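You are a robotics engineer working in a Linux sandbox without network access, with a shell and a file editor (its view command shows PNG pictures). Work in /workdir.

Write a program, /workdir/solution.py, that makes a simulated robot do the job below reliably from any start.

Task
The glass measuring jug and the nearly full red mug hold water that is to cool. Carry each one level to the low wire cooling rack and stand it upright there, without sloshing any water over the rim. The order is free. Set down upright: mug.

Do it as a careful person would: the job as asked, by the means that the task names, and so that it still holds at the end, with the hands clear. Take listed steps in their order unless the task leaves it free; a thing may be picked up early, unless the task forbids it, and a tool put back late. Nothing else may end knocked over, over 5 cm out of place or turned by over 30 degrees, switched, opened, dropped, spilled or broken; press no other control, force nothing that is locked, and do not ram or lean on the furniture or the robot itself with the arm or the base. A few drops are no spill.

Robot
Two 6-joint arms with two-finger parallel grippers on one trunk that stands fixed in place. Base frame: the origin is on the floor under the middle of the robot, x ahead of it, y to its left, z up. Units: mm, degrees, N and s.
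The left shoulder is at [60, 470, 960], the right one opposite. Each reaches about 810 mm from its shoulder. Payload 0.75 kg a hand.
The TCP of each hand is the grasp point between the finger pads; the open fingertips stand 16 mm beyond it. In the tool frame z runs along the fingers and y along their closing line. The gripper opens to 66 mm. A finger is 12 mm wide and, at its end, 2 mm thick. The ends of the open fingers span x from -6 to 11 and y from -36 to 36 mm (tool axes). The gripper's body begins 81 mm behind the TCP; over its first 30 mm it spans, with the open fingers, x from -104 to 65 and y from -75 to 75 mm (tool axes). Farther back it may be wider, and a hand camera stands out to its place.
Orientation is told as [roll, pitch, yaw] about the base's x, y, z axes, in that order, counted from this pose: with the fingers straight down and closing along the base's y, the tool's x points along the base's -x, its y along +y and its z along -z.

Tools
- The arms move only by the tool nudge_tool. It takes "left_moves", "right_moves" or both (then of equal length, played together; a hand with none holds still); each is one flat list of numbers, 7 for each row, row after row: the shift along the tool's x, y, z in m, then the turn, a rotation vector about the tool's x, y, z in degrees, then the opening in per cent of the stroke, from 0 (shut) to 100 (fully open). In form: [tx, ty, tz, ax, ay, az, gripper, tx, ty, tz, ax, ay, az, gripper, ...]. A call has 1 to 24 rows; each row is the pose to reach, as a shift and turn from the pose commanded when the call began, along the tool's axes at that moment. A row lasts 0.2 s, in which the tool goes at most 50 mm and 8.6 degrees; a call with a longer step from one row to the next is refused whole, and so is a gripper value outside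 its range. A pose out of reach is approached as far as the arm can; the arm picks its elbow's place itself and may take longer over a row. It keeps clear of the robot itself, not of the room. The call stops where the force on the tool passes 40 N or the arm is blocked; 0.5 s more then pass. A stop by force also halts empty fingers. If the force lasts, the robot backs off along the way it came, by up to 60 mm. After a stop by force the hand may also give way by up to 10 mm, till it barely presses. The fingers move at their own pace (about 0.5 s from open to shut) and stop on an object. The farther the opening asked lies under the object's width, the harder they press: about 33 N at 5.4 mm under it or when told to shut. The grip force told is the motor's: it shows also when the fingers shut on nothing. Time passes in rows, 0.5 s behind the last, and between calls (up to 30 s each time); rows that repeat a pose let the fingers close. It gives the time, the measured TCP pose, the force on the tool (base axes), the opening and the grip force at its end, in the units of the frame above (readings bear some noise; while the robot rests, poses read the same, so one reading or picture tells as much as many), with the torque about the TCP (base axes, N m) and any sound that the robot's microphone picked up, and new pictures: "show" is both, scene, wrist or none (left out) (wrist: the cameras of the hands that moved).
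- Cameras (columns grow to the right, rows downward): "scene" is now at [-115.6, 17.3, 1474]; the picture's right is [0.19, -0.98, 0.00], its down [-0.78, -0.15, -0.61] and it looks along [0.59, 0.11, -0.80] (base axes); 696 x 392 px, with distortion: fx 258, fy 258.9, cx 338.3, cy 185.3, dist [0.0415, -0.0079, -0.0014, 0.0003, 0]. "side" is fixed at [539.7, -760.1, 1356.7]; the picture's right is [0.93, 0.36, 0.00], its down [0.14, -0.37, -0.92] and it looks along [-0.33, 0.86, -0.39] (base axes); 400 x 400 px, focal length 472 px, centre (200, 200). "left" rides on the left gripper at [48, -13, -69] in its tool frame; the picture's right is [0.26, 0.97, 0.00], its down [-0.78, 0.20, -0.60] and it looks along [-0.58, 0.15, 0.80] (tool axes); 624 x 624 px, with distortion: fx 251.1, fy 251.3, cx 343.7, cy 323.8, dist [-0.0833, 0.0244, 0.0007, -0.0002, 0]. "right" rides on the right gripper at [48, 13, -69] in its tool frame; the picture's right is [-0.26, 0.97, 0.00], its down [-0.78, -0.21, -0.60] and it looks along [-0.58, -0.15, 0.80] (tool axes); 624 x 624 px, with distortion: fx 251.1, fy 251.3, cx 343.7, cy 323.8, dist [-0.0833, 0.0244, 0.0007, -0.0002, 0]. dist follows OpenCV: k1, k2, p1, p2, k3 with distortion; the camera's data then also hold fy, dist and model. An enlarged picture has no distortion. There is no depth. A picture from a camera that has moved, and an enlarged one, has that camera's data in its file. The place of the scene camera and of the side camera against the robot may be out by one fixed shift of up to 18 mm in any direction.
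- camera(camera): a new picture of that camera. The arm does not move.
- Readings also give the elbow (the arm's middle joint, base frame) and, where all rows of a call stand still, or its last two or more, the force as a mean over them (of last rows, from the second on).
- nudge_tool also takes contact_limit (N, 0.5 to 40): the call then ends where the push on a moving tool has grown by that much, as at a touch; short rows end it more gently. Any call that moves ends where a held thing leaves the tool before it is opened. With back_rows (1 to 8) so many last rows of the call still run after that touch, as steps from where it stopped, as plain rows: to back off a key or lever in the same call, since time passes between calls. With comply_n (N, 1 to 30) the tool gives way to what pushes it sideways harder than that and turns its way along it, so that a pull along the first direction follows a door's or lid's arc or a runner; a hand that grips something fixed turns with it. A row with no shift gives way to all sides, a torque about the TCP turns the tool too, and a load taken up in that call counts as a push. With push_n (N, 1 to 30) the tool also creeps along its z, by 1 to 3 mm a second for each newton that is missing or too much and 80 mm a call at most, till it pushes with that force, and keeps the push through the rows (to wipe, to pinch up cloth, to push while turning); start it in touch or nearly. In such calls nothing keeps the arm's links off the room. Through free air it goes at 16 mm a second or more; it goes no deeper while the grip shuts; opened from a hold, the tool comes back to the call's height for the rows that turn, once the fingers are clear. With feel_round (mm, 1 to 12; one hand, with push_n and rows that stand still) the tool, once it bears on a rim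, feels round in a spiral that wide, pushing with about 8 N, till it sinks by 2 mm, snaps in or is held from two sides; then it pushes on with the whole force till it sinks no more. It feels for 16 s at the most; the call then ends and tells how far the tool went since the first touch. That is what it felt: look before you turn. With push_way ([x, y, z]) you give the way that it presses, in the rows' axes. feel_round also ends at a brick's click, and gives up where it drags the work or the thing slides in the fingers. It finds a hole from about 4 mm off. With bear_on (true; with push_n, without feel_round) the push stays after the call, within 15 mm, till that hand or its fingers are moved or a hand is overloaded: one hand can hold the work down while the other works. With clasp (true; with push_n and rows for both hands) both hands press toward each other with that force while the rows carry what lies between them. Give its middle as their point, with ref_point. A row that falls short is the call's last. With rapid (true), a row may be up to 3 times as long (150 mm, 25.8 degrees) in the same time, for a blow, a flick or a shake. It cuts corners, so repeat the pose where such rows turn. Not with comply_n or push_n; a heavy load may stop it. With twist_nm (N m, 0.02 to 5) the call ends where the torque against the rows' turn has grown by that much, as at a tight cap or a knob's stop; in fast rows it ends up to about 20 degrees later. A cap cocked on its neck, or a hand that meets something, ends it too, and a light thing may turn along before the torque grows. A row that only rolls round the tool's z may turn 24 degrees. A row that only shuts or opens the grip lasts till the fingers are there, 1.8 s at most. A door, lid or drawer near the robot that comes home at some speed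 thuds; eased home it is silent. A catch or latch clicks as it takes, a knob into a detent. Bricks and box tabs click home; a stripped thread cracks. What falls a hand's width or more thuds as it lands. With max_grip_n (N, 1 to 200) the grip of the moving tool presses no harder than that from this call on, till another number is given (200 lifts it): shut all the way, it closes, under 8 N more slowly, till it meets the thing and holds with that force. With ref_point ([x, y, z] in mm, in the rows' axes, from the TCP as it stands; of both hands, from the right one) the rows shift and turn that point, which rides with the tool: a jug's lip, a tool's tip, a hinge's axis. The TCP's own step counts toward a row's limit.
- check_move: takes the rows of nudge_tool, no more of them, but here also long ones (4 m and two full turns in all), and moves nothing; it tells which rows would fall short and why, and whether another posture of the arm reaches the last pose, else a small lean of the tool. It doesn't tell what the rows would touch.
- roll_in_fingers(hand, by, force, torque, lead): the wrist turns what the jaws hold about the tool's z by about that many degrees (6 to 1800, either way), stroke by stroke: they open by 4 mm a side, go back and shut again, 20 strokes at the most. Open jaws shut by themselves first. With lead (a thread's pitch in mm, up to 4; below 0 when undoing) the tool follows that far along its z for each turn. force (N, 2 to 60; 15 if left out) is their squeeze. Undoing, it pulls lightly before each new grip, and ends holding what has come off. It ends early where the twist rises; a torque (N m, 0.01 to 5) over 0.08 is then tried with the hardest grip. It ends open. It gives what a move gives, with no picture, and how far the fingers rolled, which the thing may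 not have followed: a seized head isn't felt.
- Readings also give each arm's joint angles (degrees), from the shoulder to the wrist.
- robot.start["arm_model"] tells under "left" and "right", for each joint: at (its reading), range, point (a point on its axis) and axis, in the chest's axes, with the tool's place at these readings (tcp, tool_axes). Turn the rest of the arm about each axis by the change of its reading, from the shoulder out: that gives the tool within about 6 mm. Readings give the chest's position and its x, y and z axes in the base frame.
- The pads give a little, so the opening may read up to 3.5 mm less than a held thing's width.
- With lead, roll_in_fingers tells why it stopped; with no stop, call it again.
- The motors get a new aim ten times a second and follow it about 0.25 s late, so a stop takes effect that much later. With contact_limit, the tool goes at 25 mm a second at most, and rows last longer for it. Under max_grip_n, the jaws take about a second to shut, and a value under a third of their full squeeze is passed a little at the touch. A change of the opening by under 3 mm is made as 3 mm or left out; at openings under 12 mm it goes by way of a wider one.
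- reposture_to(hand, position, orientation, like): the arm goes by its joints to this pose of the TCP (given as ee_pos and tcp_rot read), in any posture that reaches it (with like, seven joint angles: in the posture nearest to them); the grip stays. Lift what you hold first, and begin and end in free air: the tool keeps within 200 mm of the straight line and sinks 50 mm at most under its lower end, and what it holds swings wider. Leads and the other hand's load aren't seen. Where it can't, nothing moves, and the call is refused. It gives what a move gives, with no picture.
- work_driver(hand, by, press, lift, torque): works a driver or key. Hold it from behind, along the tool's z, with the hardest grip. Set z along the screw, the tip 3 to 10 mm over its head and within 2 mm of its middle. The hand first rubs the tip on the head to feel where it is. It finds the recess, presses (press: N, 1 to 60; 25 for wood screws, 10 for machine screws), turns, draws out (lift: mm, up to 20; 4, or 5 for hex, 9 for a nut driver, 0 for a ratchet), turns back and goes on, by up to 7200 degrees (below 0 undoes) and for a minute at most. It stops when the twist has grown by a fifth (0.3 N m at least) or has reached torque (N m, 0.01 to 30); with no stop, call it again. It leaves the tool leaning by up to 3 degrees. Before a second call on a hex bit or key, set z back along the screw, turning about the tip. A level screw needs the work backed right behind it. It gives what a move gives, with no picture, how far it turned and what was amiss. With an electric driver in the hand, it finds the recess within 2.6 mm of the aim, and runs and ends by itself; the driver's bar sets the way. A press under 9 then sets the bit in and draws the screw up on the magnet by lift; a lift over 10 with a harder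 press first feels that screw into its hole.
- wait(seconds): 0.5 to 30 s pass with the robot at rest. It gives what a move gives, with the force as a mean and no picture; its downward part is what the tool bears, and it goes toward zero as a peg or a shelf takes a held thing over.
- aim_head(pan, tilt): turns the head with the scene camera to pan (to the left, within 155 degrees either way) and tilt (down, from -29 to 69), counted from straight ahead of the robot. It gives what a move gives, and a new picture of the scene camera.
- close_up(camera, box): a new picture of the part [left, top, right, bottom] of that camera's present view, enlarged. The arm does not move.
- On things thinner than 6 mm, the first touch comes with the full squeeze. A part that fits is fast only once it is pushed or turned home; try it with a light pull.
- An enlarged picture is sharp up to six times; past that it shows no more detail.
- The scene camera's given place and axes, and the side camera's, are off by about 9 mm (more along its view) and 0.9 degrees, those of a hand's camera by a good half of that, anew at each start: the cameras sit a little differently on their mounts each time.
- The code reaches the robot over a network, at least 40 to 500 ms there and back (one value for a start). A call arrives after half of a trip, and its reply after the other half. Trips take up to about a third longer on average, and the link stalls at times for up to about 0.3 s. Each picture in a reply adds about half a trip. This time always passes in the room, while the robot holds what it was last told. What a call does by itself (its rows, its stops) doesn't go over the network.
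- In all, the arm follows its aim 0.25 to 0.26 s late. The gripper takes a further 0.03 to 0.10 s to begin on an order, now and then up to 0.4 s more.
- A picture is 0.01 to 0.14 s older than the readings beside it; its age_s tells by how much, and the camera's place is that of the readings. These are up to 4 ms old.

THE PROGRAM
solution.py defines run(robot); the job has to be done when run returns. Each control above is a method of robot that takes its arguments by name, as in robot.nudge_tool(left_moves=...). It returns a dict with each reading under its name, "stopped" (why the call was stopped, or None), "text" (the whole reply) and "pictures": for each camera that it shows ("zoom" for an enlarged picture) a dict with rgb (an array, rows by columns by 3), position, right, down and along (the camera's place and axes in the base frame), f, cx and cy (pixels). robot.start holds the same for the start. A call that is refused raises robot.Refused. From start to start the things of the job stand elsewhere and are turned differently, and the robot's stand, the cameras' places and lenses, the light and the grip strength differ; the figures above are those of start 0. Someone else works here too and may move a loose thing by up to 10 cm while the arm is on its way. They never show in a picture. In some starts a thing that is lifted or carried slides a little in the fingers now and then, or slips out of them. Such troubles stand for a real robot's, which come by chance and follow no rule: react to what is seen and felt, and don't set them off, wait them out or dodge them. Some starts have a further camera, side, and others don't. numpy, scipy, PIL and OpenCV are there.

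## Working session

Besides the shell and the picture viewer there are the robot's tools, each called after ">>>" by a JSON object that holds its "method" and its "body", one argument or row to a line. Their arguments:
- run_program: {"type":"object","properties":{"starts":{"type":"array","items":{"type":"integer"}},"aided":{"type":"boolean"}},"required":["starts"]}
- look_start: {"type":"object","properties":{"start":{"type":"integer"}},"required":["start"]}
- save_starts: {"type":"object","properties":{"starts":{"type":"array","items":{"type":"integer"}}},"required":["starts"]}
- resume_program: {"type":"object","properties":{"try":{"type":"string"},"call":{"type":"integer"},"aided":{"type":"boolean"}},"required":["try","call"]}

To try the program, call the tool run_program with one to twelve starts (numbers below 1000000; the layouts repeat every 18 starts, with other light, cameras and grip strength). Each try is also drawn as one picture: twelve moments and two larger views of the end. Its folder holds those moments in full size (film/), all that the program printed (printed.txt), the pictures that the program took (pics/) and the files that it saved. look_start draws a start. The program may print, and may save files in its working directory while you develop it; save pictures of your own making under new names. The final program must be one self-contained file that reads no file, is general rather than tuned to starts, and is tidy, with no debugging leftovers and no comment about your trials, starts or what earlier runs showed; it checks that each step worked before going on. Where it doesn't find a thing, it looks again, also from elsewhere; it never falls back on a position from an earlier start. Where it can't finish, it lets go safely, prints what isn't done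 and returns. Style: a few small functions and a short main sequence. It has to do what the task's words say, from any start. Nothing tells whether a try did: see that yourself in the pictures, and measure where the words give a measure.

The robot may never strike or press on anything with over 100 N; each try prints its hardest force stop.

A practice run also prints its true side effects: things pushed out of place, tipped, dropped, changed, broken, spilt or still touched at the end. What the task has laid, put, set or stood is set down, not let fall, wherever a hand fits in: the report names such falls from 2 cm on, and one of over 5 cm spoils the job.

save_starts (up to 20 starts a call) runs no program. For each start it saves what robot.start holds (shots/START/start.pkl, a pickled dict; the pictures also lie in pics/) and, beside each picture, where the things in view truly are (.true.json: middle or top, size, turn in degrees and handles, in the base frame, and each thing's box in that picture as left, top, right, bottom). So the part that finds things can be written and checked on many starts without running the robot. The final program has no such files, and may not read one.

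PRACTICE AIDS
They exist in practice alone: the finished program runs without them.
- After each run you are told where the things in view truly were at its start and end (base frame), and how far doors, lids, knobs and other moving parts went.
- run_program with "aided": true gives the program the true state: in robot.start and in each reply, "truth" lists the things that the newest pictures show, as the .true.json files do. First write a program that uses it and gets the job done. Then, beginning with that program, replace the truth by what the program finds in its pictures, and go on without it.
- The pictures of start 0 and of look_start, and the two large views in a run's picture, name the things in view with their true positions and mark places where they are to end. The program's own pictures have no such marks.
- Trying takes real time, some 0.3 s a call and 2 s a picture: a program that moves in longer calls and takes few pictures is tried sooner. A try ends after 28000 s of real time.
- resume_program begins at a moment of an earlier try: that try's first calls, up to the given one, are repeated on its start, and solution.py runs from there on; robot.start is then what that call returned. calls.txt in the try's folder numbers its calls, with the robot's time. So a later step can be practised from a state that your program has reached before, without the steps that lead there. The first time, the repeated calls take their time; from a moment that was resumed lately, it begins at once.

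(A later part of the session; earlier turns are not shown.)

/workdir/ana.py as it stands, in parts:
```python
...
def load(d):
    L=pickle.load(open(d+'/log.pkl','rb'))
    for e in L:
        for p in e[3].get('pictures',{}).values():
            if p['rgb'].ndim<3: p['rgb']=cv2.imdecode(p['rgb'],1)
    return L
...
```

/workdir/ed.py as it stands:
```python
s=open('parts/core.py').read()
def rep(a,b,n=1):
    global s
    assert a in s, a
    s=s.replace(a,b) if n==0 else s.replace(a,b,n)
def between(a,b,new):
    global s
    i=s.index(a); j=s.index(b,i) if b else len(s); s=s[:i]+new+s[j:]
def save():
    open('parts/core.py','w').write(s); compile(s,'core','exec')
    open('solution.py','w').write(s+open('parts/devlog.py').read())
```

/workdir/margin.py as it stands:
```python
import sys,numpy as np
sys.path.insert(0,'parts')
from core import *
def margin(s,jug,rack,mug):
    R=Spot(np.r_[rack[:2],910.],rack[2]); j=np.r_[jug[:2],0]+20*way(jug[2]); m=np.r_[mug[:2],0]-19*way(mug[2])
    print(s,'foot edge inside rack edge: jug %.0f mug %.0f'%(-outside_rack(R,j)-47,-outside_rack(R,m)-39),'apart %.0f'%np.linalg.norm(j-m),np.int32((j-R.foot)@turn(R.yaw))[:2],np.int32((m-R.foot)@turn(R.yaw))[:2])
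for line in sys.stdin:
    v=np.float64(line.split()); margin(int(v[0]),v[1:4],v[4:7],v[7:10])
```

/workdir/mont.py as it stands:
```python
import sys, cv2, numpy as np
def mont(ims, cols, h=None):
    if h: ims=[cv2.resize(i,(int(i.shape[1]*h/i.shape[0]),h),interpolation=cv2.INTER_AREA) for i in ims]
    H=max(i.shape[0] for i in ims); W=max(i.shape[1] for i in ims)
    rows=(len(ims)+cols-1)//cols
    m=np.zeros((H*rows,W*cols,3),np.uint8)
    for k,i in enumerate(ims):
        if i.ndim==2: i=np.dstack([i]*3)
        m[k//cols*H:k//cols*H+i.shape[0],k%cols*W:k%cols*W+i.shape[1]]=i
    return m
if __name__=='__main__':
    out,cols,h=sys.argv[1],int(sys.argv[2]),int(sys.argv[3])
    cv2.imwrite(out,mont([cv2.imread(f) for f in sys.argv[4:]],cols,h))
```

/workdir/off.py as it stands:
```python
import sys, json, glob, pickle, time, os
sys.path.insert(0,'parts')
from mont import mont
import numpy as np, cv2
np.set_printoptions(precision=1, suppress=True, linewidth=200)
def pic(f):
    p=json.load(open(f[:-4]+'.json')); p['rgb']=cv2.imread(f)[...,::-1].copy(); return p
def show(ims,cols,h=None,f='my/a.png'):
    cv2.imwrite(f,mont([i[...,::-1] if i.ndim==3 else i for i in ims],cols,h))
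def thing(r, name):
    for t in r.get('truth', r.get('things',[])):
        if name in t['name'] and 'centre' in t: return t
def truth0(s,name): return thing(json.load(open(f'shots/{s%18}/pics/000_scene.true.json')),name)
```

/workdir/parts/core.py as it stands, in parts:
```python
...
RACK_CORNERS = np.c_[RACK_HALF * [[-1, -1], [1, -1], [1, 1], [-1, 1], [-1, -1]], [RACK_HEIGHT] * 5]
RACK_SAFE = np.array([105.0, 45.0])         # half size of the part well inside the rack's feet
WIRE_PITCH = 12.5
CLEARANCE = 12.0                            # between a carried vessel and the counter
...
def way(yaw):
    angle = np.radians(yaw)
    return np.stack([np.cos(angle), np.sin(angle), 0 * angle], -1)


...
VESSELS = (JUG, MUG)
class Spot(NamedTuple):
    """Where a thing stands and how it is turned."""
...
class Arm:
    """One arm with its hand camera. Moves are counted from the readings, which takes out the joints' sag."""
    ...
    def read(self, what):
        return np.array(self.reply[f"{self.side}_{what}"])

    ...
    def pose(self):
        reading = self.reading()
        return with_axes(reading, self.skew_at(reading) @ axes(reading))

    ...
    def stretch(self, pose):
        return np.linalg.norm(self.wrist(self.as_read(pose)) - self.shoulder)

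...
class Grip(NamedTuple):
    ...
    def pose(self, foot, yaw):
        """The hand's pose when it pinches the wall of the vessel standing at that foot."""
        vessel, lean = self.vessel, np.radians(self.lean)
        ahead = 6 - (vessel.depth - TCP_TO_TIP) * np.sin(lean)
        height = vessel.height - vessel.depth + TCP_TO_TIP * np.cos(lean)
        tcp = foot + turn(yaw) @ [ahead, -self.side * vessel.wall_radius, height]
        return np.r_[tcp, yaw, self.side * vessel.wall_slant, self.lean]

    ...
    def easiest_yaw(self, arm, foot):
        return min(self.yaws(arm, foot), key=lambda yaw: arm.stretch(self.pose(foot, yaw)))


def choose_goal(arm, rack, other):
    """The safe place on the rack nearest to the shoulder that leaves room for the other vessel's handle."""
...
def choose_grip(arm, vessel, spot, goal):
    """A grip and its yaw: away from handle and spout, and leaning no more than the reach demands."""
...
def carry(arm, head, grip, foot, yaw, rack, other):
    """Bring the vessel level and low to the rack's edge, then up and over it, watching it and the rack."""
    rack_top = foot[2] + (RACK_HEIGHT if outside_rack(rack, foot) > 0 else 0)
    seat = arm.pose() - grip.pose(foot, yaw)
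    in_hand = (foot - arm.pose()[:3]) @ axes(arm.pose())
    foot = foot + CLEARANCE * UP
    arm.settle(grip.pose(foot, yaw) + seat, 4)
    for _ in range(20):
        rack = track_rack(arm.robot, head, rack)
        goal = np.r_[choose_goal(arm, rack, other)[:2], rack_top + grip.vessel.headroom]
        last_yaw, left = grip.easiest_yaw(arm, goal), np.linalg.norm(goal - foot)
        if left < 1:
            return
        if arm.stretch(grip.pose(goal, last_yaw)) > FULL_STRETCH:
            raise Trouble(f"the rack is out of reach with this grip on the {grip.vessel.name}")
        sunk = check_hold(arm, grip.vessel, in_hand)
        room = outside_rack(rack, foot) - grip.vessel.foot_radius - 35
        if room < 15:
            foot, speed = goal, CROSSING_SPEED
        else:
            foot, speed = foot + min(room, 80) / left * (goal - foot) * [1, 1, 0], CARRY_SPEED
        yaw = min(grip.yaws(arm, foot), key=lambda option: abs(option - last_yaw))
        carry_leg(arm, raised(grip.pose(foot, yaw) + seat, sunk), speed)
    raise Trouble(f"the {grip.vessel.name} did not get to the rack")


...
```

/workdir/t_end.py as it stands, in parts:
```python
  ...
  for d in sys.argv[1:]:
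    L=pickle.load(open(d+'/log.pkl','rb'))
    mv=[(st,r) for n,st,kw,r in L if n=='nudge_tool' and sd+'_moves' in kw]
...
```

```bash
cd /workdir && cat > t_goal.py <<'EOF'
from off import *
import core
from core import *
import re
def vec(s): return np.array([float(x) for x in re.findall(r'-?\d+\.?\d*',s)])
class R: pass
OFF={'jug':17,'mug':-19}
for s in range(18):
    r=R(); r.start=pickle.load(open(f'shots/{s}/start.pkl','rb'))
    arms=[Arm(r,'left'),Arm(r,'right')]
    tr=truth0(s,'rack'); rack=Spot(np.r_[tr['centre'][:2],910],tr['yaw'])
    line=f'{s:2d} rack {np.int32(rack.foot[:2])} {rack.yaw:.0f} '
    for safe in (45,25,10):
        core.RACK_SAFE=np.array([105.,safe])
        spots={}
        for v in VESSELS:
            t=truth0(s,v.name); spots[v.name]=Spot(np.r_[t['centre'][:2],910]+OFF[v.name]*way(t['yaw']),t['yaw'])
        line+=' |'
        for v in VESSELS:
            sp=spots.pop(v.name); arm=min(arms,key=lambda a:np.linalg.norm(sp.foot-a.shoulder))
            g=choose_goal(arm,rack,*spots.values()); grip,yaw=choose_grip(arm,v,sp,g)
            line+=f' {v.name} {arm.side[0]} lean {grip.lean:2d} st {arm.stretch(grip.pose(g,grip.easiest_yaw(arm,g))):.0f}'
            spots[v.name]=Spot(g,0)
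    print(line)
EOF
python3 t_goal.py; sed -n 1,75p runs/064_start324/notes.txt | cut -c1-210
```

```text
 0 rack [429  82] -94  | jug l lean  8 st 418 mug r lean 20 st 525 | jug l lean  8 st 431 mug r lean 20 st 535 | jug l lean  8 st 441 mug r lean 24 st 530
 1 rack [374 133] -85  | jug l lean  8 st 355 mug r lean 24 st 528 | jug l lean  8 st 365 mug r lean 28 st 526 | jug l lean  8 st 373 mug r lean 28 st 534
 2 rack [436 -29] 103  | jug l lean  8 st 481 mug r lean  8 st 498 | jug l lean  8 st 489 mug r lean  8 st 513 | jug l lean  8 st 494 mug r lean  8 st 525
 3 rack [403  30] -87  | jug l lean  8 st 428 mug r lean  8 st 509 | jug l lean  8 st 438 mug r lean  8 st 520 | jug l lean  8 st 446 mug r lean  8 st 529
 4 rack [450   0] -90  | jug l lean  8 st 474 mug r lean  8 st 513 | jug l lean  8 st 486 mug r lean  8 st 525 | jug l lean  8 st 495 mug r lean  8 st 535
 5 rack [392   9] -95  | jug l lean  8 st 439 mug r lean  8 st 485 | jug l lean  8 st 451 mug r lean  8 st 494 | jug l lean  8 st 460 mug r lean  8 st 502
 6 rack [469  24] 93  | jug l lean  8 st 469 mug r lean 12 st 533 | jug l lean  8 st 481 mug r lean 16 st 536 | jug l lean  8 st 490 mug r lean 20 st 534
 7 rack [453 -72] -99  | jug l lean  8 st 528 mug r lean  8 st 468 | jug l lean 16 st 531 mug r lean  8 st 479 | jug l lean 20 st 534 mug r lean  8 st 487
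 8 rack [435  34] -77  | jug l lean  8 st 440 mug r lean 12 st 528 | jug l lean  8 st 448 mug r lean 16 st 532 | jug l lean  8 st 455 mug r lean 20 st 531
 9 rack [445 116] 97  | jug l lean  8 st 403 mug r lean 32 st 526 | jug l lean  8 st 414 mug r lean 36 st 527 | jug l lean  8 st 423 mug r lean 36 st 536
10 rack [400  50] -90  | jug l lean  8 st 416 mug r lean  8 st 520 | jug l lean  8 st 427 mug r lean  8 st 530 | jug l lean  8 st 436 mug r lean 12 st 529
11 rack [394 -42] -74  | jug l lean  8 st 470 mug r lean  8 st 468 | jug l lean  8 st 475 mug r lean  8 st 483 | jug l lean  8 st 479 mug r lean  8 st 494
12 rack [397 -25] 85  | jug l lean  8 st 464 mug r lean  8 st 466 | jug l lean  8 st 476 mug r lean  8 st 475 | jug l lean  8 st 485 mug r lean  8 st 483
13 rack [383  66] 97  | jug l lean  8 st 395 mug r lean  8 st 526 | jug l lean  8 st 404 mug r lean 12 st 529 | jug l lean  8 st 411 mug r lean 16 st 527
14 rack [450  50] -90  | jug l lean  8 st 445 mug r lean 16 st 527 | jug l lean  8 st 457 mug r lean 20 st 527 | jug l lean  8 st 467 mug r lean 20 st 536
15 rack [450  50] -90  | jug l lean  8 st 445 mug r lean 16 st 527 | jug l lean  8 st 457 mug r lean 20 st 527 | jug l lean  8 st 467 mug r lean 20 st 536
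16 rack [400 140] 73  | jug l lean  8 st 386 mug r lean 28 st 533 | jug l lean  8 st 401 mug r lean 28 st 536 | jug l lean  8 st 412 mug r lean 32 st 527
17 rack [468 -15] -92  | jug l lean  8 st 496 mug r lean  8 st 514 | jug l lean  8 st 508 mug r lean  8 st 526 | jug l lean  8 st 518 mug r lean 12 st 527
#1 4s l park>settle>move [ 298.5  542.9 1171.1] j [-19  88 107 -18] |F| 13 Fz -8 gap 65.9  [439. 465. 965.] 78.0 tilt 0
#2 10s r park>settle>move [ 300.2 -541.6 1170. ] j [-19  88 106 -17] |F| 18 Fz -15 gap 65.9  [ 408. -295.  957.] 147.0 tilt 0
#3 12s r park>settle>move [ 300.9 -543.7 1169.9] j [-19  88 106 -18] |F| 18 Fz -14 gap 65.9  [ 408. -295.  957.] 147.0 tilt 0
    fit_outline [421.8  91.  910. ] d [14.8 10.   0. ] c 0.11
    find_rack Spot(foot=array([421.8,  91. , 910. ]), yaw=np.float64(87.25)) NEW
    match_vessel jug [433.2 489.4 910. ] 256 0.89
    match_vessel mug [ 417.2 -309.   910. ] 160 0.98
    choose_grip -1 lean 8 yaw 83 goal [381.9 198.  928. ] stretch 371 408
#10 23s l inspect>look_down>move [ 430.8  530.6 1155.5] j [ 10  61 115  70] |F| 23 Fz -14 gap 65.9  [439. 465. 965.] 78.0 tilt 0
    fit_outline [450.4 489.8 903.4] d [17.2  0.4 -6.6] c 0.99
    find_yaw 256
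    choose_grip -1 lean 8 yaw 83 goal [381.9 198.  928. ] stretch 381 408
#12 27s l inspect>look_down>move [ 448.7  558.7 1128.6] j [ 14  60 112  66] |F| 19 Fz -8 gap 65.9  [439. 465. 965.] 78.0 tilt 0
#14 30s l inspect>look_down>move [ 441.7  507.7 1072.2] j [ 7 81 96 66] |F| 20 Fz 7 gap 65.9  [439. 465. 965.] 78.0 tilt 0
    fit_outline [-5.2  1.8 -4. ] d [-5.2  1.8 -4. ] c 0.95
    find_up [-3.5 -1.5]
    fit_outline [441.6 484.2 907.6] d [-8.8 -5.6  4.2] c 0.99
#17 38s l pinch>settle>move [ 385.   492.4 1058.1] j [-14 107  74  70] |F| 16 Fz 6 gap 65.9  [439. 465. 965.] 78.0 tilt 0
    fit_outline [441.4 483.8 909. ] d [-0.2 -0.4  1.4] c 0.92
#19 40s l pinch>settle>move [ 383.7  492.2 1031.1] j [-13 112  70  68] |F| 7 Fz 7 gap 65.9  [439. 465. 965.] 78.0 tilt 0
    fit_outline [441.8 483.4 908.6] d [ 0.4 -0.4 -0.4] c 0.86
#21 43s l pinch>settle>move [384.3 492.9 996.3] j [-12 117  63  67] |F| 7 Fz 7 gap 65.9  [439. 465. 965.] 78.0 tilt 0
#22 47s l transfer>pinch>fingers [383.9 493.5 994. ] j [-12 117  63  67] |F| 6 Fz 5 gap 4.8  [439. 468. 967.] 81.0 tilt 3
    fit_outline [441.6 485.2 910.2] d [-0.2  1.8  1.6] c 0.77
#24 49s l carry>settle>move [ 383.   493.9 1001.3] j [-12 116  65  67] |F| 17 Fz -17 gap 4.5  [438. 468. 974.] 80.0 tilt 3
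#25 51s l carry>settle>move [ 384.7  494.2 1004.7] j [-12 115  66  68] |F| 18 Fz -17 gap 4.5  [440. 469. 977.] 81.0 tilt 3
    find_rack kept
    fit_outline [442.7 486.  921.8] d [ 1.  -0.2 11.4] c 0.77
    check_hold jug sunk 0.0
#28 55s l carry>carry_leg>move [ 371.5  428.7 1007.5] j [-15 117  66  67] |F| 16 Fz -8 gap 4.5  [419. 393. 981.] 67.0 tilt 4
    find_rack kept
    fit_outline [425.2 407.5 924.8] d [-1.2 -0.8 11. ] c 0.76
    check_hold jug sunk 0.0
#31 58s l carry>carry_leg>move [ 364.5  395.3 1006.1] j [-15 118  65  73] |F| 18 Fz -3 gap 4.5  [412. 360. 979.] 67.0 tilt 3
    find_rack kept
    fit_outline [416.9 374.2 923.6] d [-1.4 -0.4 11.8] c 0.75
    check_hold jug sunk 0.0
#34 62s l carry>carry_leg>move [ 328.   219.4 1030.8] j [ -8 107  65 111] |F| 15 Fz -9 gap 4.5  [ 376.  189. 1004.] 67.0 tilt 4
    find_rack kept
#36 65s l attempt>set_down>move [ 328.3  218.6 1028.3] j [ -8 107  64 111] |F| 1 Fz 0 gap 4.5  [ 377.  189. 1002.] 67.0 tilt 4
#37 67s l attempt>set_down>move [ 327.3  219.5 1024.6] j [ -8 108  63 111] |F| 2 Fz 1 gap 4.5  [376. 189. 998.] 67.0 tilt 4
#38 68s l attempt>set_down>move [ 327.8  219.1 1022.1] j [ -8 108  63 111] |F| 2 Fz 0 gap 4.5  [376. 189. 996.] 67.0 tilt 4
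#39 70s l attempt>set_down>move [ 328.   219.9 1019.6] j [ -8 108  63 111] |F| 1 Fz 0 gap 4.5  [376. 190. 993.] 67.0 tilt 4
#40 72s l attempt>set_down>move [ 328.6  219.7 1017.1] j [ -8 109  62 110] |F| 3 Fz 1 gap 4.5  [377. 189. 991.] 67.0 tilt 4
#41 73s l attempt>set_down>move [ 328.2  219.1 1012.6] j [ -8 110  61 111] |F| 1 Fz 0 gap 4.5  [377. 189. 986.] 67.0 tilt 4
#42 74s l attempt>set_down>move [ 329.1  218.  1011.8] j [ -8 110  60 111] |F| 10 Fz 8 gap 4.5  [378. 188. 986.] 67.0 tilt 5
#43 76s l attempt>set_down>move [ 329.1  217.9 1011.7] j [ -8 110  60 110] |F| 10 Fz 9 gap 4.5  [378. 187. 986.] 67.0 tilt 5
#44 78s l attempt>set_down>move [ 327.9  219.  1010.7] j [ -8 110  60 110] |F| 18 Fz 15 gap 4.2  [376. 187. 987.] 65.0 tilt 6
#45 79s l attempt>set_down>move [ 327.4  219.5 1011.2] j [ -8 110  60 110] |F| 15 Fz -8 gap 4.2  [375. 187. 987.] 65.0 tilt 6
#46 82s l attempt>let_go>fingers [ 327.9  219.3 1011.9] j [ -8 110  60 110] |F| 2 Fz 1 gap 33.0  [373. 190. 983.] 69.0 tilt 0
#47 84s l let_go>settle>move [ 327.1  219.  1069.7] j [ -9 100  72 110] |F| 9 Fz -9 gap 33.0  [373. 190. 983.] 69.0 tilt 0
    fit_outline [378.7 200.8 928. ] d [ 51.6 -18.2   8. ] c 0.77
    find_yaw 244
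#49 89s l attempt>park>move [ 305.5  239.1 1110. ] j [-14  98  79 110] |F| 8 Fz -8 gap 33.0  [373. 190. 983.] 69.0 tilt 0
#50 93s l park>settle>move [ 302.1  544.3 1173.2] j [-21  89 103 -17] |F| 15 Fz -12 gap 65.9  [373. 190. 983.] 69.0 tilt 0
    find_rack kept
    match_vessel jug [370.2 206.1 928. ] 248 0.87
    match_vessel mug [ 417.2 -309.   910. ] 160 0.98
    choose_grip -1 lean 20 yaw 174 goal [371.8 -11.7 928. ] stretch 381 528
#57 106s r inspect>look_down>move [ 351.2 -389.  1151.6] j [ -18   93   89 -100] |F| 15 Fz -11 gap 65.9  [ 408. -295.  957.] 147.0 tilt 0
#58 110s r inspect>look_down>move [ 375.1 -315.4 1142.6] j [ -13   91   82 -142] |F| 15 Fz -10 gap 65.9  [ 408. -295.  957.] 147.0 tilt 0
    fit_outline [ 425.  -310.4  913.4] d [ 7.8 -1.4  3.4] c 0.90
    find_yaw 144
    choose_grip -1 lean 20 yaw 164 goal [371.8 -11.7 928. ] stretch 389 528
#60 114s r inspect>look_down>move [ 355.7 -298.6 1126.1] j [ -13   95   82 -124] |F| 12 Fz 7 gap 65.9  [ 408. -295.  957.] 147.0 tilt 0
#62 116s r inspect>look_down>move [ 406.8 -313.4 1066.9] j [  -7  100   70 -128] |F| 7 Fz 7 gap 65.9  [ 408. -295.  957.] 147.0 tilt 0
    fit_outline [ 4.4 -1.4  3.2] d [ 4.4 -1.4  3.2] c 0.88
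    find_up [1.3 0.2]
    fit_outline [ 424.8 -310.2  912.2] d [-0.2  0.2 -1.2] c 0.94
#65 122s r pinch>settle>move [ 409.3 -344.1 1042. ] j [  -7  104   67 -134] |F| 12 Fz 2 gap 65.9  [ 408. -295.  957.] 147.0 tilt 0
    fit_outline [ 425.2 -310.   911.4] d [ 0.4  0.2 -0.8] c 0.78
#67 125s r pinch>settle>move [ 410.  -344.2 1015. ] j [  -6  108   63 -134] |F| 9 Fz 8 gap 65.9  [ 408. -295.  957.] 147.0 tilt 0
    fit_outline [ 425.4 -310.2  911.4] d [ 0.2 -0.2  0. ] c 0.74
#69 127s r pinch>settle>move [ 409.2 -345.2 1002.2] j [  -6  110   60 -133] |F| 9 Fz 8 gap 65.9  [ 408. -295.  957.] 147.0 tilt 0
#70 131s r transfer>pinch>fingers [ 409.3 -345.3 1001.3] j [  -6  110   60 -132] |F| 8 Fz -0 gap 5.4  [ 408. -296.  958.] 147.0 tilt 1
```

```bash
cd /workdir && cat > t_place.py <<'EOF'
from off import *
from core import *
import re
def vec(s): return np.array([float(x) for x in re.findall(r'-?\d+\.?\d*',s)])
OFF={'jug':17,'mug':-19}; E={'jug':[],'mug':[]}
for d in sys.argv[1:]:
    L=pickle.load(open(d+'/log.pkl','rb'))
    tr=None
    for n,st,kw,r in L: tr=tr or thing(r,'rack')
    R=np.r_[tr['centre'][:2],910]
    lines=open(d+'/notes.txt').read().split('\n'); head={}; done=set(); first={}
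    for i,l in enumerate(lines):
        if 'find_rack Spot' in l:
            x=vec(l.replace('float64','')); rack=Spot(x[:3],x[3])
        if 'match_vessel' in l and l.split()[1] not in head and float(l.split()[-1])>0.6: head[l.split()[1]]=vec(l)[:3]
        if 'pinch>fingers' in l:
            name='jug' if l.split()[2]=='l' else 'mug'
            if name not in first: first[name]=vec(lines[i+1])[:3]-head[name]
        if 'let_go>settle>move' in l and 'fit_outline' in lines[i+1]:
            name='jug' if l.split()[2]=='l' else 'mug'
            t=vec(l.split('gap')[1])[1:]
            if t[2]<{'jug':980,'mug':972}[name] or name in done: continue
            done.add(name)
            hand=vec(lines[i+1])[:3]; T=t[:3]+OFF[name]*way(t[3])
            err=(T-R)-(hand-rack.foot)
            E[name].append(np.r_[err[:2],first[name][:2],(rack.foot-R)[:2],(T-hand)[:2]])
for k in E:
    e=np.array(E[k]); print(k,'rows: err x,y; hand-head x,y; head rack err x,y; arm err x,y'); print(np.int32(np.rint(e.T))); print(e.mean(0),e.std(0))
    for g in (0,0.4,0.6,0.8,1):
        r=e[:,:2]+g*e[:,2:4]; print(g,'mean',r.mean(0),'rms',np.sqrt((r**2).mean(0)),'max',np.abs(r).max(0))
EOF
python3 t_place.py runs/059_* runs/063_* runs/064_* runs/065_*
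```

```text
jug rows: err x,y; hand-head x,y; head rack err x,y; arm err x,y
[[  -1   24   22  -19   16  -16   -8   -6  -31   14  -20  -32  -12   17   -3    3    2   -7   31    2   -7   -7    1   15   19   -5    2    3  -24  -12  -11    5    2  -27    3  -21    6   28   -6
   -20   -1]
 [  -1 -115  -22   13   15  -14    7    8  -17   -1   13  -17   -6    7  -13    8   17  -10   -6    3   27   14   14   -6   24   25    4  -21  -18   15   -2    3   -2   -1   -4   17   15   15   24
    15  -20]
 [  11  -25   -9   21  -13   29  -25   25   41  -25   22   37   31  -17   -4    3   -5   -1  -21   -2    8    8   -3  -10  -19    1    9  -53   31   14   19    1   16   26    2   28    4  -28  -13
    28    8]
 [  15  -20   14    0  -25   17  -40    9   29  -20    0   32   13    0   -1   -2  -29   -7   14  -13   -6   -4  -20   -3  -28  -39    7  -17   28  -12    0    2   26    1   13  -28   -7  -17  -29
   -13   24]
 [  -2   29   23  -15   20  -20   -8   -8  -24   17  -16  -25  -14   16   -3    3    3   -9   27    1   -7   -7    4   18   22   -1   -1    4  -28  -13  -10    4    2  -24    3  -21    2   24   -5
   -12   -4]
 [  -5 -108  -23   11   22  -17    7    7  -15    7   11  -14   -7    0   -7    5   11   -9   -8    5   20    9   23   -6   22   34    0  -22  -19   12   -3    4   -9    6    0   14   12   15   19
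    18  -21]
 [   2   -5    0   -4   -4    4    0    2   -7   -3   -4   -7    2    2    1    0   -1    2    4    1    0    0   -3   -3   -3   -4    4    0    4    1   -1    1    0   -3    0    1    4    3   -1
    -9    3]
 [   5   -8    2    2   -7    4    1    1   -2   -8    2   -3    1    7   -5    3    6   -1    3   -1    7    5   -9    0    2   -9    3    0    1    3    1   -1    6   -7   -4    2    3    0    5
    -3    1]]
[-1.9  0.2  3.7 -3.3 -1.4 -0.  -0.5  0.2] [15.6 22.8 20.6 18.6 15.1 21.9  3.2  4.3]
0 mean [-1.9  0.2] rms [15.7 22.8] max [ 32.1 115.4]
0.4 mean [-0.4 -1.1] rms [10.3 21.8] max [ 22.3 123.3]
0.6 mean [ 0.3 -1.8] rms [ 9.4 22.3] max [ 28.3 127.2]
0.8 mean [ 1.1 -2.4] rms [10.3 23.3] max [ 38.8 131.2]
1 mean [ 1.8 -3.1] rms [12.6 24.9] max [ 49.4 135.2]
mug rows: err x,y; hand-head x,y; head rack err x,y; arm err x,y
[[  -7   26   21  -18   14  -22   -3  -10  -23   16  -19  -23  -21   18   -5   -4    5   -7   31    4   -7  -12    2   15   18   -7   -5   10  -30  -19   -8    8    2  -27    1  -20    6   27   -8
    -8  -10]
 [   1 -106  -21   13   30   -8    8   13  -15    9   14  -14    0    2  -11   15   15   -7  -11    5   26   16   25   -4   26   42    8  -21  -14   20   -1    4   -2    8   -3   17   10   17   27
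    19  -14]
 [   6    7  -27   24  -18   27    9    9 -411   -9   23   31   14   -9    7   -1   -4   18  -28   -8   11    8   -9  -26  -17    3   -2    6   22   17    7  -17   -8   18   -4   19   -7  -30    6
     3    8]
 [ -10  -74   20   -7  -13    6  -10  -10  362   -9   -7    1  -14    6   15  -17   -9    0   19  -10  -15   -3  -12    0  -24  -21    2   11   18  -24   -1  -10   13  -19    3  -25    0  -17   -6
   -25    4]
 [  -2   29   23  -15   20  -20   -8   -8  -24   17  -16  -25  -14   16   -3    3    3   -9   27    1   -7   -7    4   18   22   -1   -1    4  -28  -13  -10    4    2  -24    3  -21    2   24   -5
   -12   -4]
 [  -5 -108  -23   11   22  -17    7    7  -15    7   11  -14   -7    0   -7    5   11   -9   -8    5   20    9   23   -6   22   34    0  -22  -19   12   -3    4   -9    6    0   14   12   15   19
    18  -21]
 [  -5   -3   -1   -3   -6   -2    5   -2    1   -2   -3    1   -7    2   -1   -7    2    2    4    2    0   -5   -2   -3   -4   -6   -3    6   -2   -6    2    4    0   -3   -2    2    4    3   -3
     3   -6]
 [   6    2    3    2    7   10    1    5    0    2    2    0    7    2   -3   10    4    2   -3    0    7    7    2    2    4    9    8    1    5    8    3    0    7    3   -3    2   -3    2    8
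     1    7]]
[-2.4  3.4 -8.2  2.2 -1.4 -0.  -1.   3.4] [15.7 22.7 65.6 59.1 15.1 21.9  3.5  3.6]
0 mean [-2.4  3.4] rms [15.8 23. ] max [ 31.3 105.7]
0.4 mean [-5.7  4.3] rms [31.2 31.7] max [187.9 135.5]
0.6 mean [-7.3  4.7] rms [43.1 40.7] max [270.2 202.5]
0.8 mean [-8.9  5.1] rms [55.6 51. ] max [352.5 274.9]
1 mean [-10.6   5.5] rms [68.4 61.8] max [434.7 347.3]
```

```bash
cd /workdir && python3 - <<'EOF'
from ed import *
rep("RACK_SAFE = np.array([105.0, 45.0])         # half size of the part well inside the rack's feet\n",
    "RACK_SAFE = np.array([105.0, 25.0])         # half size of the part well inside the rack's feet\n"
    "RACK_DOUBT = 45.0                           # by which the head camera may misplace the rack\n")
rep("grip.vessel.foot_radius - 35", "grip.vessel.foot_radius - RACK_DOUBT")
save()
EOF
cp parts/core.py solution.py && cp solution.py final_v4.py && diff final_v3.py solution.py; python3 -m py_compile solution.py && echo ok
```

```text
17c17,18
< RACK_SAFE = np.array([105.0, 45.0])         # half size of the part well inside the rack's feet
---
> RACK_SAFE = np.array([105.0, 25.0])         # half size of the part well inside the rack's feet
> RACK_DOUBT = 45.0                           # by which the head camera may misplace the rack
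596c597
<         room = outside_rack(rack, foot) - grip.vessel.foot_radius - 35
---
>         room = outside_rack(rack, foot) - grip.vessel.foot_radius - RACK_DOUBT
ok
```

>>> {"method": "run_program", "body": {
  "starts": [504,505,506,507,508,509,510,511,512,513,514,515]
}}

```text
start 504: the program ran to its end; ended at 143 s after 97 calls; force stops 0; side effects: none; picture: runs/073_start504/film.png
truly, at the start (base frame, mm): glass measuring jug middle [439.0, 465.0, 965.0], turned 78.0 degrees; cooling rack top [429.0, 82.0, 928.0], turned -94.0 degrees; mug middle [408.0, -295.0, 957.0], turned 147.0 degrees; cooling rack middle [429.0, 82.0, 919.0], turned -94.0 degrees
truly, at the end (base frame, mm): glass measuring jug middle [411.0, 197.0, 983.0], turned 71.0 degrees; cooling rack top [429.0, 82.0, 928.0], turned -94.0 degrees; mug middle [385.0, 1.0, 975.0], turned -173.0 degrees
truly, parts that move: near left burner knob turns from 0 (shut) to 200 (open) degrees: 0 at the start, 0 to 0 on the way, 0 at the end; stand mixer whisk turns from 0 (shut) to 360 (open) degrees: 0 at the start, 0 to 0 on the way, 0 at the end; stand mixer speed dial turns from 0 (shut) to 180 (open) degrees: 0 at the start, 0 to 0 on the way, 0 at the end; near right burner knob turns from 0 (shut) to 200 (open) degrees: 0 at the start, 0 to 0 on the way, 0 at the end

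start 505: the program ran to its end; ended at 193 s after 120 calls; force stops 0; side effects: none; picture: runs/073_start505/film.png
truly, at the start (base frame, mm): glass measuring jug middle [365.0, 503.0, 965.0], turned 108.0 degrees; cooling rack top [374.0, 133.0, 928.0], turned -85.0 degrees; mug middle [440.0, -171.0, 957.0], turned -123.0 degrees; cooling rack middle [374.0, 133.0, 919.0], turned -85.0 degrees; near left burner knob middle [621.0, -569.0, 926.0], turned to 0.0 degrees (shut 0.0, open 200.0); milk pan middle [710.0, -365.0, 973.0], turned 45.0 degrees
truly, at the end (base frame, mm): glass measuring jug middle [330.0, 243.0, 983.0], turned 88.0 degrees; cooling rack top [374.0, 133.0, 928.0], turned -85.0 degrees; mug middle [351.0, 46.0, 975.0], turned -99.0 degrees; near left burner knob middle [621.0, -569.0, 926.0], turned to 0.0 degrees (shut 0.0, open 200.0); clear bowl cover middle [710.0, 641.0, 1142.0], turned -90.0 degrees; stand mixer whisk middle [710.0, 647.0, 1314.0], turned to 0.0 degrees (shut 0.0, open 360.0); steel mixer bowl middle [718.0, 616.0, 1029.0], turned -71.0 degrees
truly, parts that move: near left burner knob turns from 0 (shut) to 200 (open) degrees: 0 at the start, 0 to 0 on the way, 0 at the end; stand mixer whisk turns from 0 (shut) to 360 (open) degrees: 0 at the start, 0 to 0 on the way, 0 at the end; stand mixer speed dial turns from 0 (shut) to 180 (open) degrees: 0 at the start, 0 to 0 on the way, 0 at the end
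transfer: stopped in row 7 (right hand): the held thing left the tool; the commanded pose is now the measured one

start 506: the program ran to its end; ended at 147 s after 95 calls; force stops 0; side effects: none; picture: runs/073_start506/film.png
truly, at the start (base frame, mm): glass measuring jug middle [373.0, 383.0, 965.0], turned -104.0 degrees; cooling rack top [436.0, -29.0, 928.0], turned 103.0 degrees; mug middle [524.0, -373.0, 957.0], turned 170.0 degrees; cooling rack middle [436.0, -29.0, 919.0], turned 103.0 degrees
truly, at the end (base frame, mm): glass measuring jug middle [376.0, 76.0, 983.0], turned -107.0 degrees; cooling rack top [436.0, -29.0, 928.0], turned 103.0 degrees; mug middle [399.0, -138.0, 975.0], turned 177.0 degrees
truly, parts that move: stand mixer whisk turns from 0 (shut) to 360 (open) degrees: 0 at the start, 0 to 0 on the way, 0 at the end; near left burner knob turns from 0 (shut) to 200 (open) degrees: 0 at the start, 0 to 0 on the way, 0 at the end; near right burner knob turns from 0 (shut) to 200 (open) degrees: 0 at the start, 0 to 0 on the way, 0 at the end; far right burner knob turns from 0 (shut) to 200 (open) degrees: 0 at the start, 0 to 0 on the way, 0 at the end

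start 507: the program ran to its end; ended at 180 s after 93 calls; force stops 0; side effects: none; picture: runs/073_start507/film.png
truly, at the start (base frame, mm): glass measuring jug middle [392.0, 449.0, 965.0], turned 135.0 degrees; cooling rack top [403.0, 30.0, 928.0], turned -87.0 degrees; mug middle [467.0, -265.0, 957.0], turned -5.0 degrees; cooling rack middle [403.0, 30.0, 919.0], turned -87.0 degrees
truly, at the end (base frame, mm): glass measuring jug middle [383.0, 120.0, 983.0], turned 79.0 degrees; cooling rack top [403.0, 30.0, 928.0], turned -87.0 degrees; mug middle [404.0, -72.0, 975.0], turned -2.0 degrees; clear bowl cover middle [710.0, 591.0, 1142.0], turned -90.0 degrees; near left burner knob middle [621.0, -619.0, 926.0], turned to 0.0 degrees (shut 0.0, open 200.0); stand mixer whisk middle [710.0, 597.0, 1314.0], turned to 0.0 degrees (shut 0.0, open 360.0); steel mixer bowl middle [718.0, 566.0, 1029.0], turned -71.0 degrees; milk pan middle [710.0, -415.0, 973.0], turned 45.0 degrees
truly, parts that move: near left burner knob turns from 0 (shut) to 200 (open) degrees: 0 at the start, 0 to 0 on the way, 0 at the end; stand mixer whisk turns from 0 (shut) to 360 (open) degrees: 0 at the start, 0 to 0 on the way, 0 at the end; stand mixer speed dial turns from 0 (shut) to 180 (open) degrees: 0 at the start, 0 to 0 on the way, 0 at the end; near right burner knob turns from 0 (shut) to 200 (open) degrees: 0 at the start, 0 to 0 on the way, 0 at the end

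start 508: the program ran to its end; ended at 212 s after 129 calls; force stops 0; side effects: none; picture: runs/073_start508/film.png
truly, at the start (base frame, mm): glass measuring jug middle [480.0, 365.0, 965.0], turned 160.0 degrees; cooling rack top [450.0, 0.0, 928.0], turned -90.0 degrees; mug middle [370.0, -313.0, 957.0], turned -171.0 degrees; cooling rack middle [450.0, 0.0, 919.0], turned -90.0 degrees
truly, at the end (base frame, mm): glass measuring jug middle [432.0, 60.0, 983.0], turned 81.0 degrees; cooling rack top [450.0, 0.0, 928.0], turned -90.0 degrees; mug middle [415.0, -118.0, 975.0], turned -168.0 degrees
truly, parts that move: stand mixer whisk turns from 0 (shut) to 360 (open) degrees: 0 at the start, 0 to 0 on the way, 0 at the end; near left burner knob turns from 0 (shut) to 200 (open) degrees: 0 at the start, 0 to 0 on the way, 0 at the end
transfer: the jug slid 14 mm in the fingers

start 509: the program ran to its end; ended at 240 s after 141 calls; force stops 0; side effects: none; picture: runs/073_start509/film.png
truly, at the start (base frame, mm): glass measuring jug middle [429.0, 334.0, 965.0], turned 162.0 degrees; cooling rack top [392.0, 9.0, 928.0], turned -95.0 degrees; mug middle [449.0, -438.0, 957.0], turned -159.0 degrees; cooling rack middle [392.0, 9.0, 919.0], turned -95.0 degrees
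truly, at the end (base frame, mm): glass measuring jug middle [386.0, 149.0, 983.0], turned 169.0 degrees; cooling rack top [392.0, 9.0, 928.0], turned -95.0 degrees; mug middle [348.0, -76.0, 975.0], turned -83.0 degrees; clear bowl cover middle [710.0, 541.0, 1142.0], turned -90.0 degrees; near left burner knob middle [621.0, -669.0, 926.0], turned to 0.0 degrees (shut 0.0, open 200.0); stand mixer speed dial middle [655.0, 762.0, 1080.0], turned to 0.0 degrees (shut 0.0, open 180.0); stand mixer whisk middle [710.0, 547.0, 1314.0], turned to 0.0 degrees (shut 0.0, open 360.0); milk pan middle [710.0, -465.0, 973.0], turned 45.0 degrees; steel mixer bowl middle [718.0, 516.0, 1029.0], turned -71.0 degrees
truly, parts that move: stand mixer speed dial turns from 0 (shut) to 180 (open) degrees: 0 at the start, 0 to 0 on the way, 0 at the end; stand mixer whisk turns from 0 (shut) to 360 (open) degrees: 0 at the start, 0 to 0 on the way, 0 at the end; near left burner knob turns from 0 (shut) to 200 (open) degrees: 0 at the start, 0 to 0 on the way, 0 at the end; near right burner knob turns from 0 (shut) to 200 (open) degrees: 0 at the start, 0 to 0 on the way, 0 at the end
transfer: the mug is not where it was seen

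start 510: the program ran to its end; ended at 137 s after 92 calls; force stops 0; side effects: none; picture: runs/073_start510/film.png
truly, at the start (base frame, mm): glass measuring jug middle [390.0, 424.0, 965.0], turned 9.0 degrees; cooling rack top [469.0, 24.0, 928.0], turned 93.0 degrees; mug middle [408.0, -329.0, 957.0], turned -89.0 degrees; cooling rack middle [469.0, 24.0, 919.0], turned 93.0 degrees
truly, at the end (base frame, mm): glass measuring jug middle [428.0, 127.0, 983.0], turned 7.0 degrees; cooling rack top [469.0, 24.0, 928.0], turned 93.0 degrees; mug middle [473.0, -103.0, 975.0], turned -87.0 degrees
truly, parts that move: stand mixer whisk turns from 0 (shut) to 360 (open) degrees: 0 at the start, 0 to 0 on the way, 0 at the end; stand mixer speed dial turns from 0 (shut) to 180 (open) degrees: 0 at the start, 0 to 0 on the way, 0 at the end

start 511: the program ran to its end; ended at 158 s after 101 calls; force stops 0; side effects: none; picture: runs/073_start511/film.png
truly, at the start (base frame, mm): glass measuring jug middle [458.0, 317.0, 965.0], turned 63.0 degrees; cooling rack top [453.0, -72.0, 928.0], turned -99.0 degrees; mug middle [523.0, -404.0, 957.0], turned 74.0 degrees; cooling rack middle [453.0, -72.0, 919.0], turned -99.0 degrees
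truly, at the end (base frame, mm): glass measuring jug middle [449.0, -8.0, 983.0], turned 71.0 degrees; cooling rack top [453.0, -72.0, 928.0], turned -99.0 degrees; mug middle [423.0, -171.0, 975.0], turned 72.0 degrees; stand mixer speed dial middle [705.0, 662.0, 1080.0], turned to 0.0 degrees (shut 0.0, open 180.0); stand mixer plug middle [640.0, 828.0, 1090.0], turned 0.0 degrees
truly, parts that move: stand mixer speed dial turns from 0 (shut) to 180 (open) degrees: 0 at the start, 0 to 0 on the way, 0 at the end; stand mixer whisk turns from 0 (shut) to 360 (open) degrees: 0 at the start, 0 to 0 on the way, 0 at the end; stand mixer head turns from 0 (shut) to 58 (open) degrees: 58 at the start, 58 to 58 on the way, 58 at the end; near left burner knob turns from 0 (shut) to 200 (open) degrees: 0 at the start, 0 to 0 on the way, 0 at the end; near right burner knob turns from 0 (shut) to 200 (open) degrees: 0 at the start, 0 to 0 on the way, 0 at the end

start 512: the program ran to its end; ended at 149 s after 89 calls; force stops 0; side effects: none; picture: runs/073_start512/film.png
truly, at the start (base frame, mm): glass measuring jug middle [517.0, 370.0, 965.0], turned 90.0 degrees; cooling rack top [435.0, 34.0, 928.0], turned -77.0 degrees; mug middle [511.0, -264.0, 957.0], turned -92.0 degrees; cooling rack middle [435.0, 34.0, 919.0], turned -77.0 degrees
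truly, at the end (base frame, mm): glass measuring jug middle [380.0, 99.0, 983.0], turned 85.0 degrees; cooling rack top [435.0, 34.0, 928.0], turned -77.0 degrees; mug middle [437.0, -103.0, 975.0], turned -94.0 degrees
truly, parts that move: near left burner knob turns from 0 (shut) to 200 (open) degrees: 0 at the start, 0 to 0 on the way, 0 at the end; stand mixer whisk turns from 0 (shut) to 360 (open) degrees: 0 at the start, 0 to 0 on the way, 0 at the end; stand mixer speed dial turns from 0 (shut) to 180 (open) degrees: 0 at the start, 0 to 0 on the way, 0 at the end; stand mixer head turns from 0 (shut) to 58 (open) degrees: 58 at the start, 58 to 58 on the way, 58 at the end

start 513: the program ran to its end; ended at 168 s after 102 calls; force stops 0; side effects: none; picture: runs/073_start513/film.png
truly, at the start (base frame, mm): glass measuring jug middle [432.0, 469.0, 965.0], turned 163.0 degrees; cooling rack top [445.0, 116.0, 928.0], turned 97.0 degrees; mug middle [521.0, -227.0, 957.0], turned -16.0 degrees; cooling rack middle [445.0, 116.0, 919.0], turned 97.0 degrees
truly, at the end (base frame, mm): glass measuring jug middle [418.0, 206.0, 983.0], turned 170.0 degrees; cooling rack top [445.0, 116.0, 928.0], turned 97.0 degrees; mug middle [443.0, 0.0, 975.0], turned -4.0 degrees
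truly, parts that move: near left burner knob turns from 0 (shut) to 200 (open) degrees: 0 at the start, 0 to 0 on the way, 0 at the end; stand mixer whisk turns from 0 (shut) to 360 (open) degrees: 0 at the start, 0 to 0 on the way, 0 at the end; stand mixer speed dial turns from 0 (shut) to 180 (open) degrees: 0 at the start, 0 to 0 on the way, 0 at the end

start 514: the program ran to its end; ended at 145 s after 98 calls; force stops 0; side effects: none; picture: runs/073_start514/film.png
truly, at the start (base frame, mm): glass measuring jug middle [446.0, 437.0, 965.0], turned 74.0 degrees; cooling rack top [400.0, 50.0, 928.0], turned -90.0 degrees; mug middle [490.0, -307.0, 957.0], turned -84.0 degrees; cooling rack middle [400.0, 50.0, 919.0], turned -90.0 degrees
truly, at the end (base frame, mm): glass measuring jug middle [372.0, 139.0, 983.0], turned 61.0 degrees; cooling rack top [400.0, 50.0, 928.0], turned -90.0 degrees; mug middle [384.0, -75.0, 975.0], turned -88.0 degrees; clear bowl cover middle [710.0, 591.0, 1142.0], turned -90.0 degrees; near left burner knob middle [621.0, -619.0, 926.0], turned to 0.0 degrees (shut 0.0, open 200.0); stand mixer whisk middle [710.0, 597.0, 1314.0], turned to 0.0 degrees (shut 0.0, open 360.0); steel mixer bowl middle [718.0, 566.0, 1029.0], turned -71.0 degrees
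truly, parts that move: near left burner knob turns from 0 (shut) to 200 (open) degrees: 0 at the start, 0 to 0 on the way, 0 at the end; stand mixer whisk turns from 0 (shut) to 360 (open) degrees: 0 at the start, 0 to 0 on the way, 0 at the end; stand mixer speed dial turns from 0 (shut) to 180 (open) degrees: 0 at the start, 0 to 0 on the way, 0 at the end; stand mixer head turns from 0 (shut) to 58 (open) degrees: 58 at the start, 58 to 58 on the way, 58 at the end; near right burner knob turns from 0 (shut) to 200 (open) degrees: 0 at the start, 0 to 0 on the way, 0 at the end

start 515: the program ran to its end; ended at 197 s after 119 calls; force stops 0; side effects: none; picture: runs/073_start515/film.png
truly, at the start (base frame, mm): glass measuring jug middle [446.0, 316.0, 965.0], turned 83.0 degrees; cooling rack top [394.0, -42.0, 928.0], turned -74.0 degrees; mug middle [311.0, -346.0, 957.0], turned -86.0 degrees; cooling rack middle [394.0, -42.0, 919.0], turned -74.0 degrees
truly, at the end (base frame, mm): glass measuring jug middle [342.0, 34.0, 983.0], turned 73.0 degrees; cooling rack top [394.0, -42.0, 928.0], turned -74.0 degrees; mug middle [400.0, -169.0, 975.0], turned -99.0 degrees; stand mixer speed dial middle [655.0, 712.0, 1080.0], turned to 0.0 degrees (shut 0.0, open 180.0); clear bowl cover middle [710.0, 491.0, 1142.0], turned -90.0 degrees; milk pan middle [710.0, -515.0, 973.0], turned 45.0 degrees; stand mixer whisk middle [710.0, 497.0, 1314.0], turned to 0.0 degrees (shut 0.0, open 360.0); stand mixer plug middle [590.0, 878.0, 1090.0], turned 0.0 degrees; near left burner knob middle [621.0, -719.0, 926.0], turned to 0.0 degrees (shut 0.0, open 200.0); steel mixer bowl middle [718.0, 466.0, 1029.0], turned -71.0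 degrees
truly, parts that move: stand mixer speed dial turns from 0 (shut) to 180 (open) degrees: 0 at the start, 0 to 0 on the way, 0 at the end; stand mixer whisk turns from 0 (shut) to 360 (open) degrees: 0 at the start, 0 to 0 on the way, 0 at the end; near left burner knob turns from 0 (shut) to 200 (open) degrees: 0 at the start, 0 to 0 on the way, 0 at the end; stand mixer head turns from 0 (shut) to 58 (open) degrees: 58 at the start, 58 to 58 on the way, 58 at the end
transfer: stopped in row 8 (right hand): the held thing left the tool; the commanded pose is now the measured one
```

```bash
cd /workdir && printf '%s\n' "504 411 197 71 429 82 -94 385 1 -173" "505 330 243 88 374 133 -85 351 46 -99" "506 376 76 -107 436 -29 103 399 -138 177" "507 383 120 79 403 30 -87 404 -72 -2" "508 432 60 81 450 0 -90 415 -118 -168" "509 386 149 169 392 9 -95 348 -76 -83" "510 428 127 7 469 24 93 473 -103 -87" "511 449 -8 71 453 -72 -99 423 -171 72" "512 380 99 85 435 34 -77 437 -103 -94" "513 418 206 170 445 116 97 443 0 -4" "514 372 139 61 400 50 -90 384 -75 -88" "515 342 34 73 394 -42 -74 400 -169 -99" | python3 margin.py; ls runs/073_start509/film; ls runs/073_start509/pics | grep right.png | tr '\n' ' '; python3 mont.py my/a.png 5 300 $(ls runs/073_start509/pics/*_right.png | sed -n 2,21p)
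```

```text
504 foot edge inside rack edge: jug 20 mug 71 apart 213 [-132  -20] [ 80 -19]
505 foot edge inside rack edge: jug 20 mug 65 apart 200 [-133  -31] [ 66 -25]
506 foot edge inside rack edge: jug 38 mug 49 apart 202 [98 44] [-103   42]
507 foot edge inside rack edge: jug 43 mug 61 apart 211 [-110  -10] [100 -23]
508 foot edge inside rack edge: jug 68 mug 47 apart 194 [-79 -14] [114 -16]
509 foot edge inside rack edge: jug 12 mug 51 apart 211 [-141  -38] [ 69 -40]
510 foot edge inside rack edge: jug 47 mug 53 apart 215 [106  15] [-108    2]
511 foot edge inside rack edge: jug 71 mug 40 apart 204 [-82 -10] [121 -17]
512 foot edge inside rack edge: jug 50 mug 45 apart 211 [-94 -32] [115 -23]
513 foot edge inside rack edge: jug 48 mug 50 apart 210 [98 34] [-111   34]
514 foot edge inside rack edge: jug 47 mug 55 apart 213 [-106  -18] [106 -16]
515 foot edge inside rack edge: jug 49 mug 54 apart 211 [-104  -18] [106 -21]
00_0s.png
01_12s.png
02_32s.png
03_57s.png
04_73s.png
05_95s.png
06_109s.png
07_131s.png
08_157s.png
09_184s.png
10_216s.png
11_240s.png
000_right.png 067_right.png 071_right.png 074_right.png 076_right.png 077_right.png 080_right.png 082_right.png 087_right.png 091_right.png 096_right.png 111_right.png 120_right.png 122_right.png 124_right.png 127_right.png 128_right.png 130_right.png 133_right.png 137_right.png 141_right.png 145_right.png 148_right.png 162_right.png 
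```

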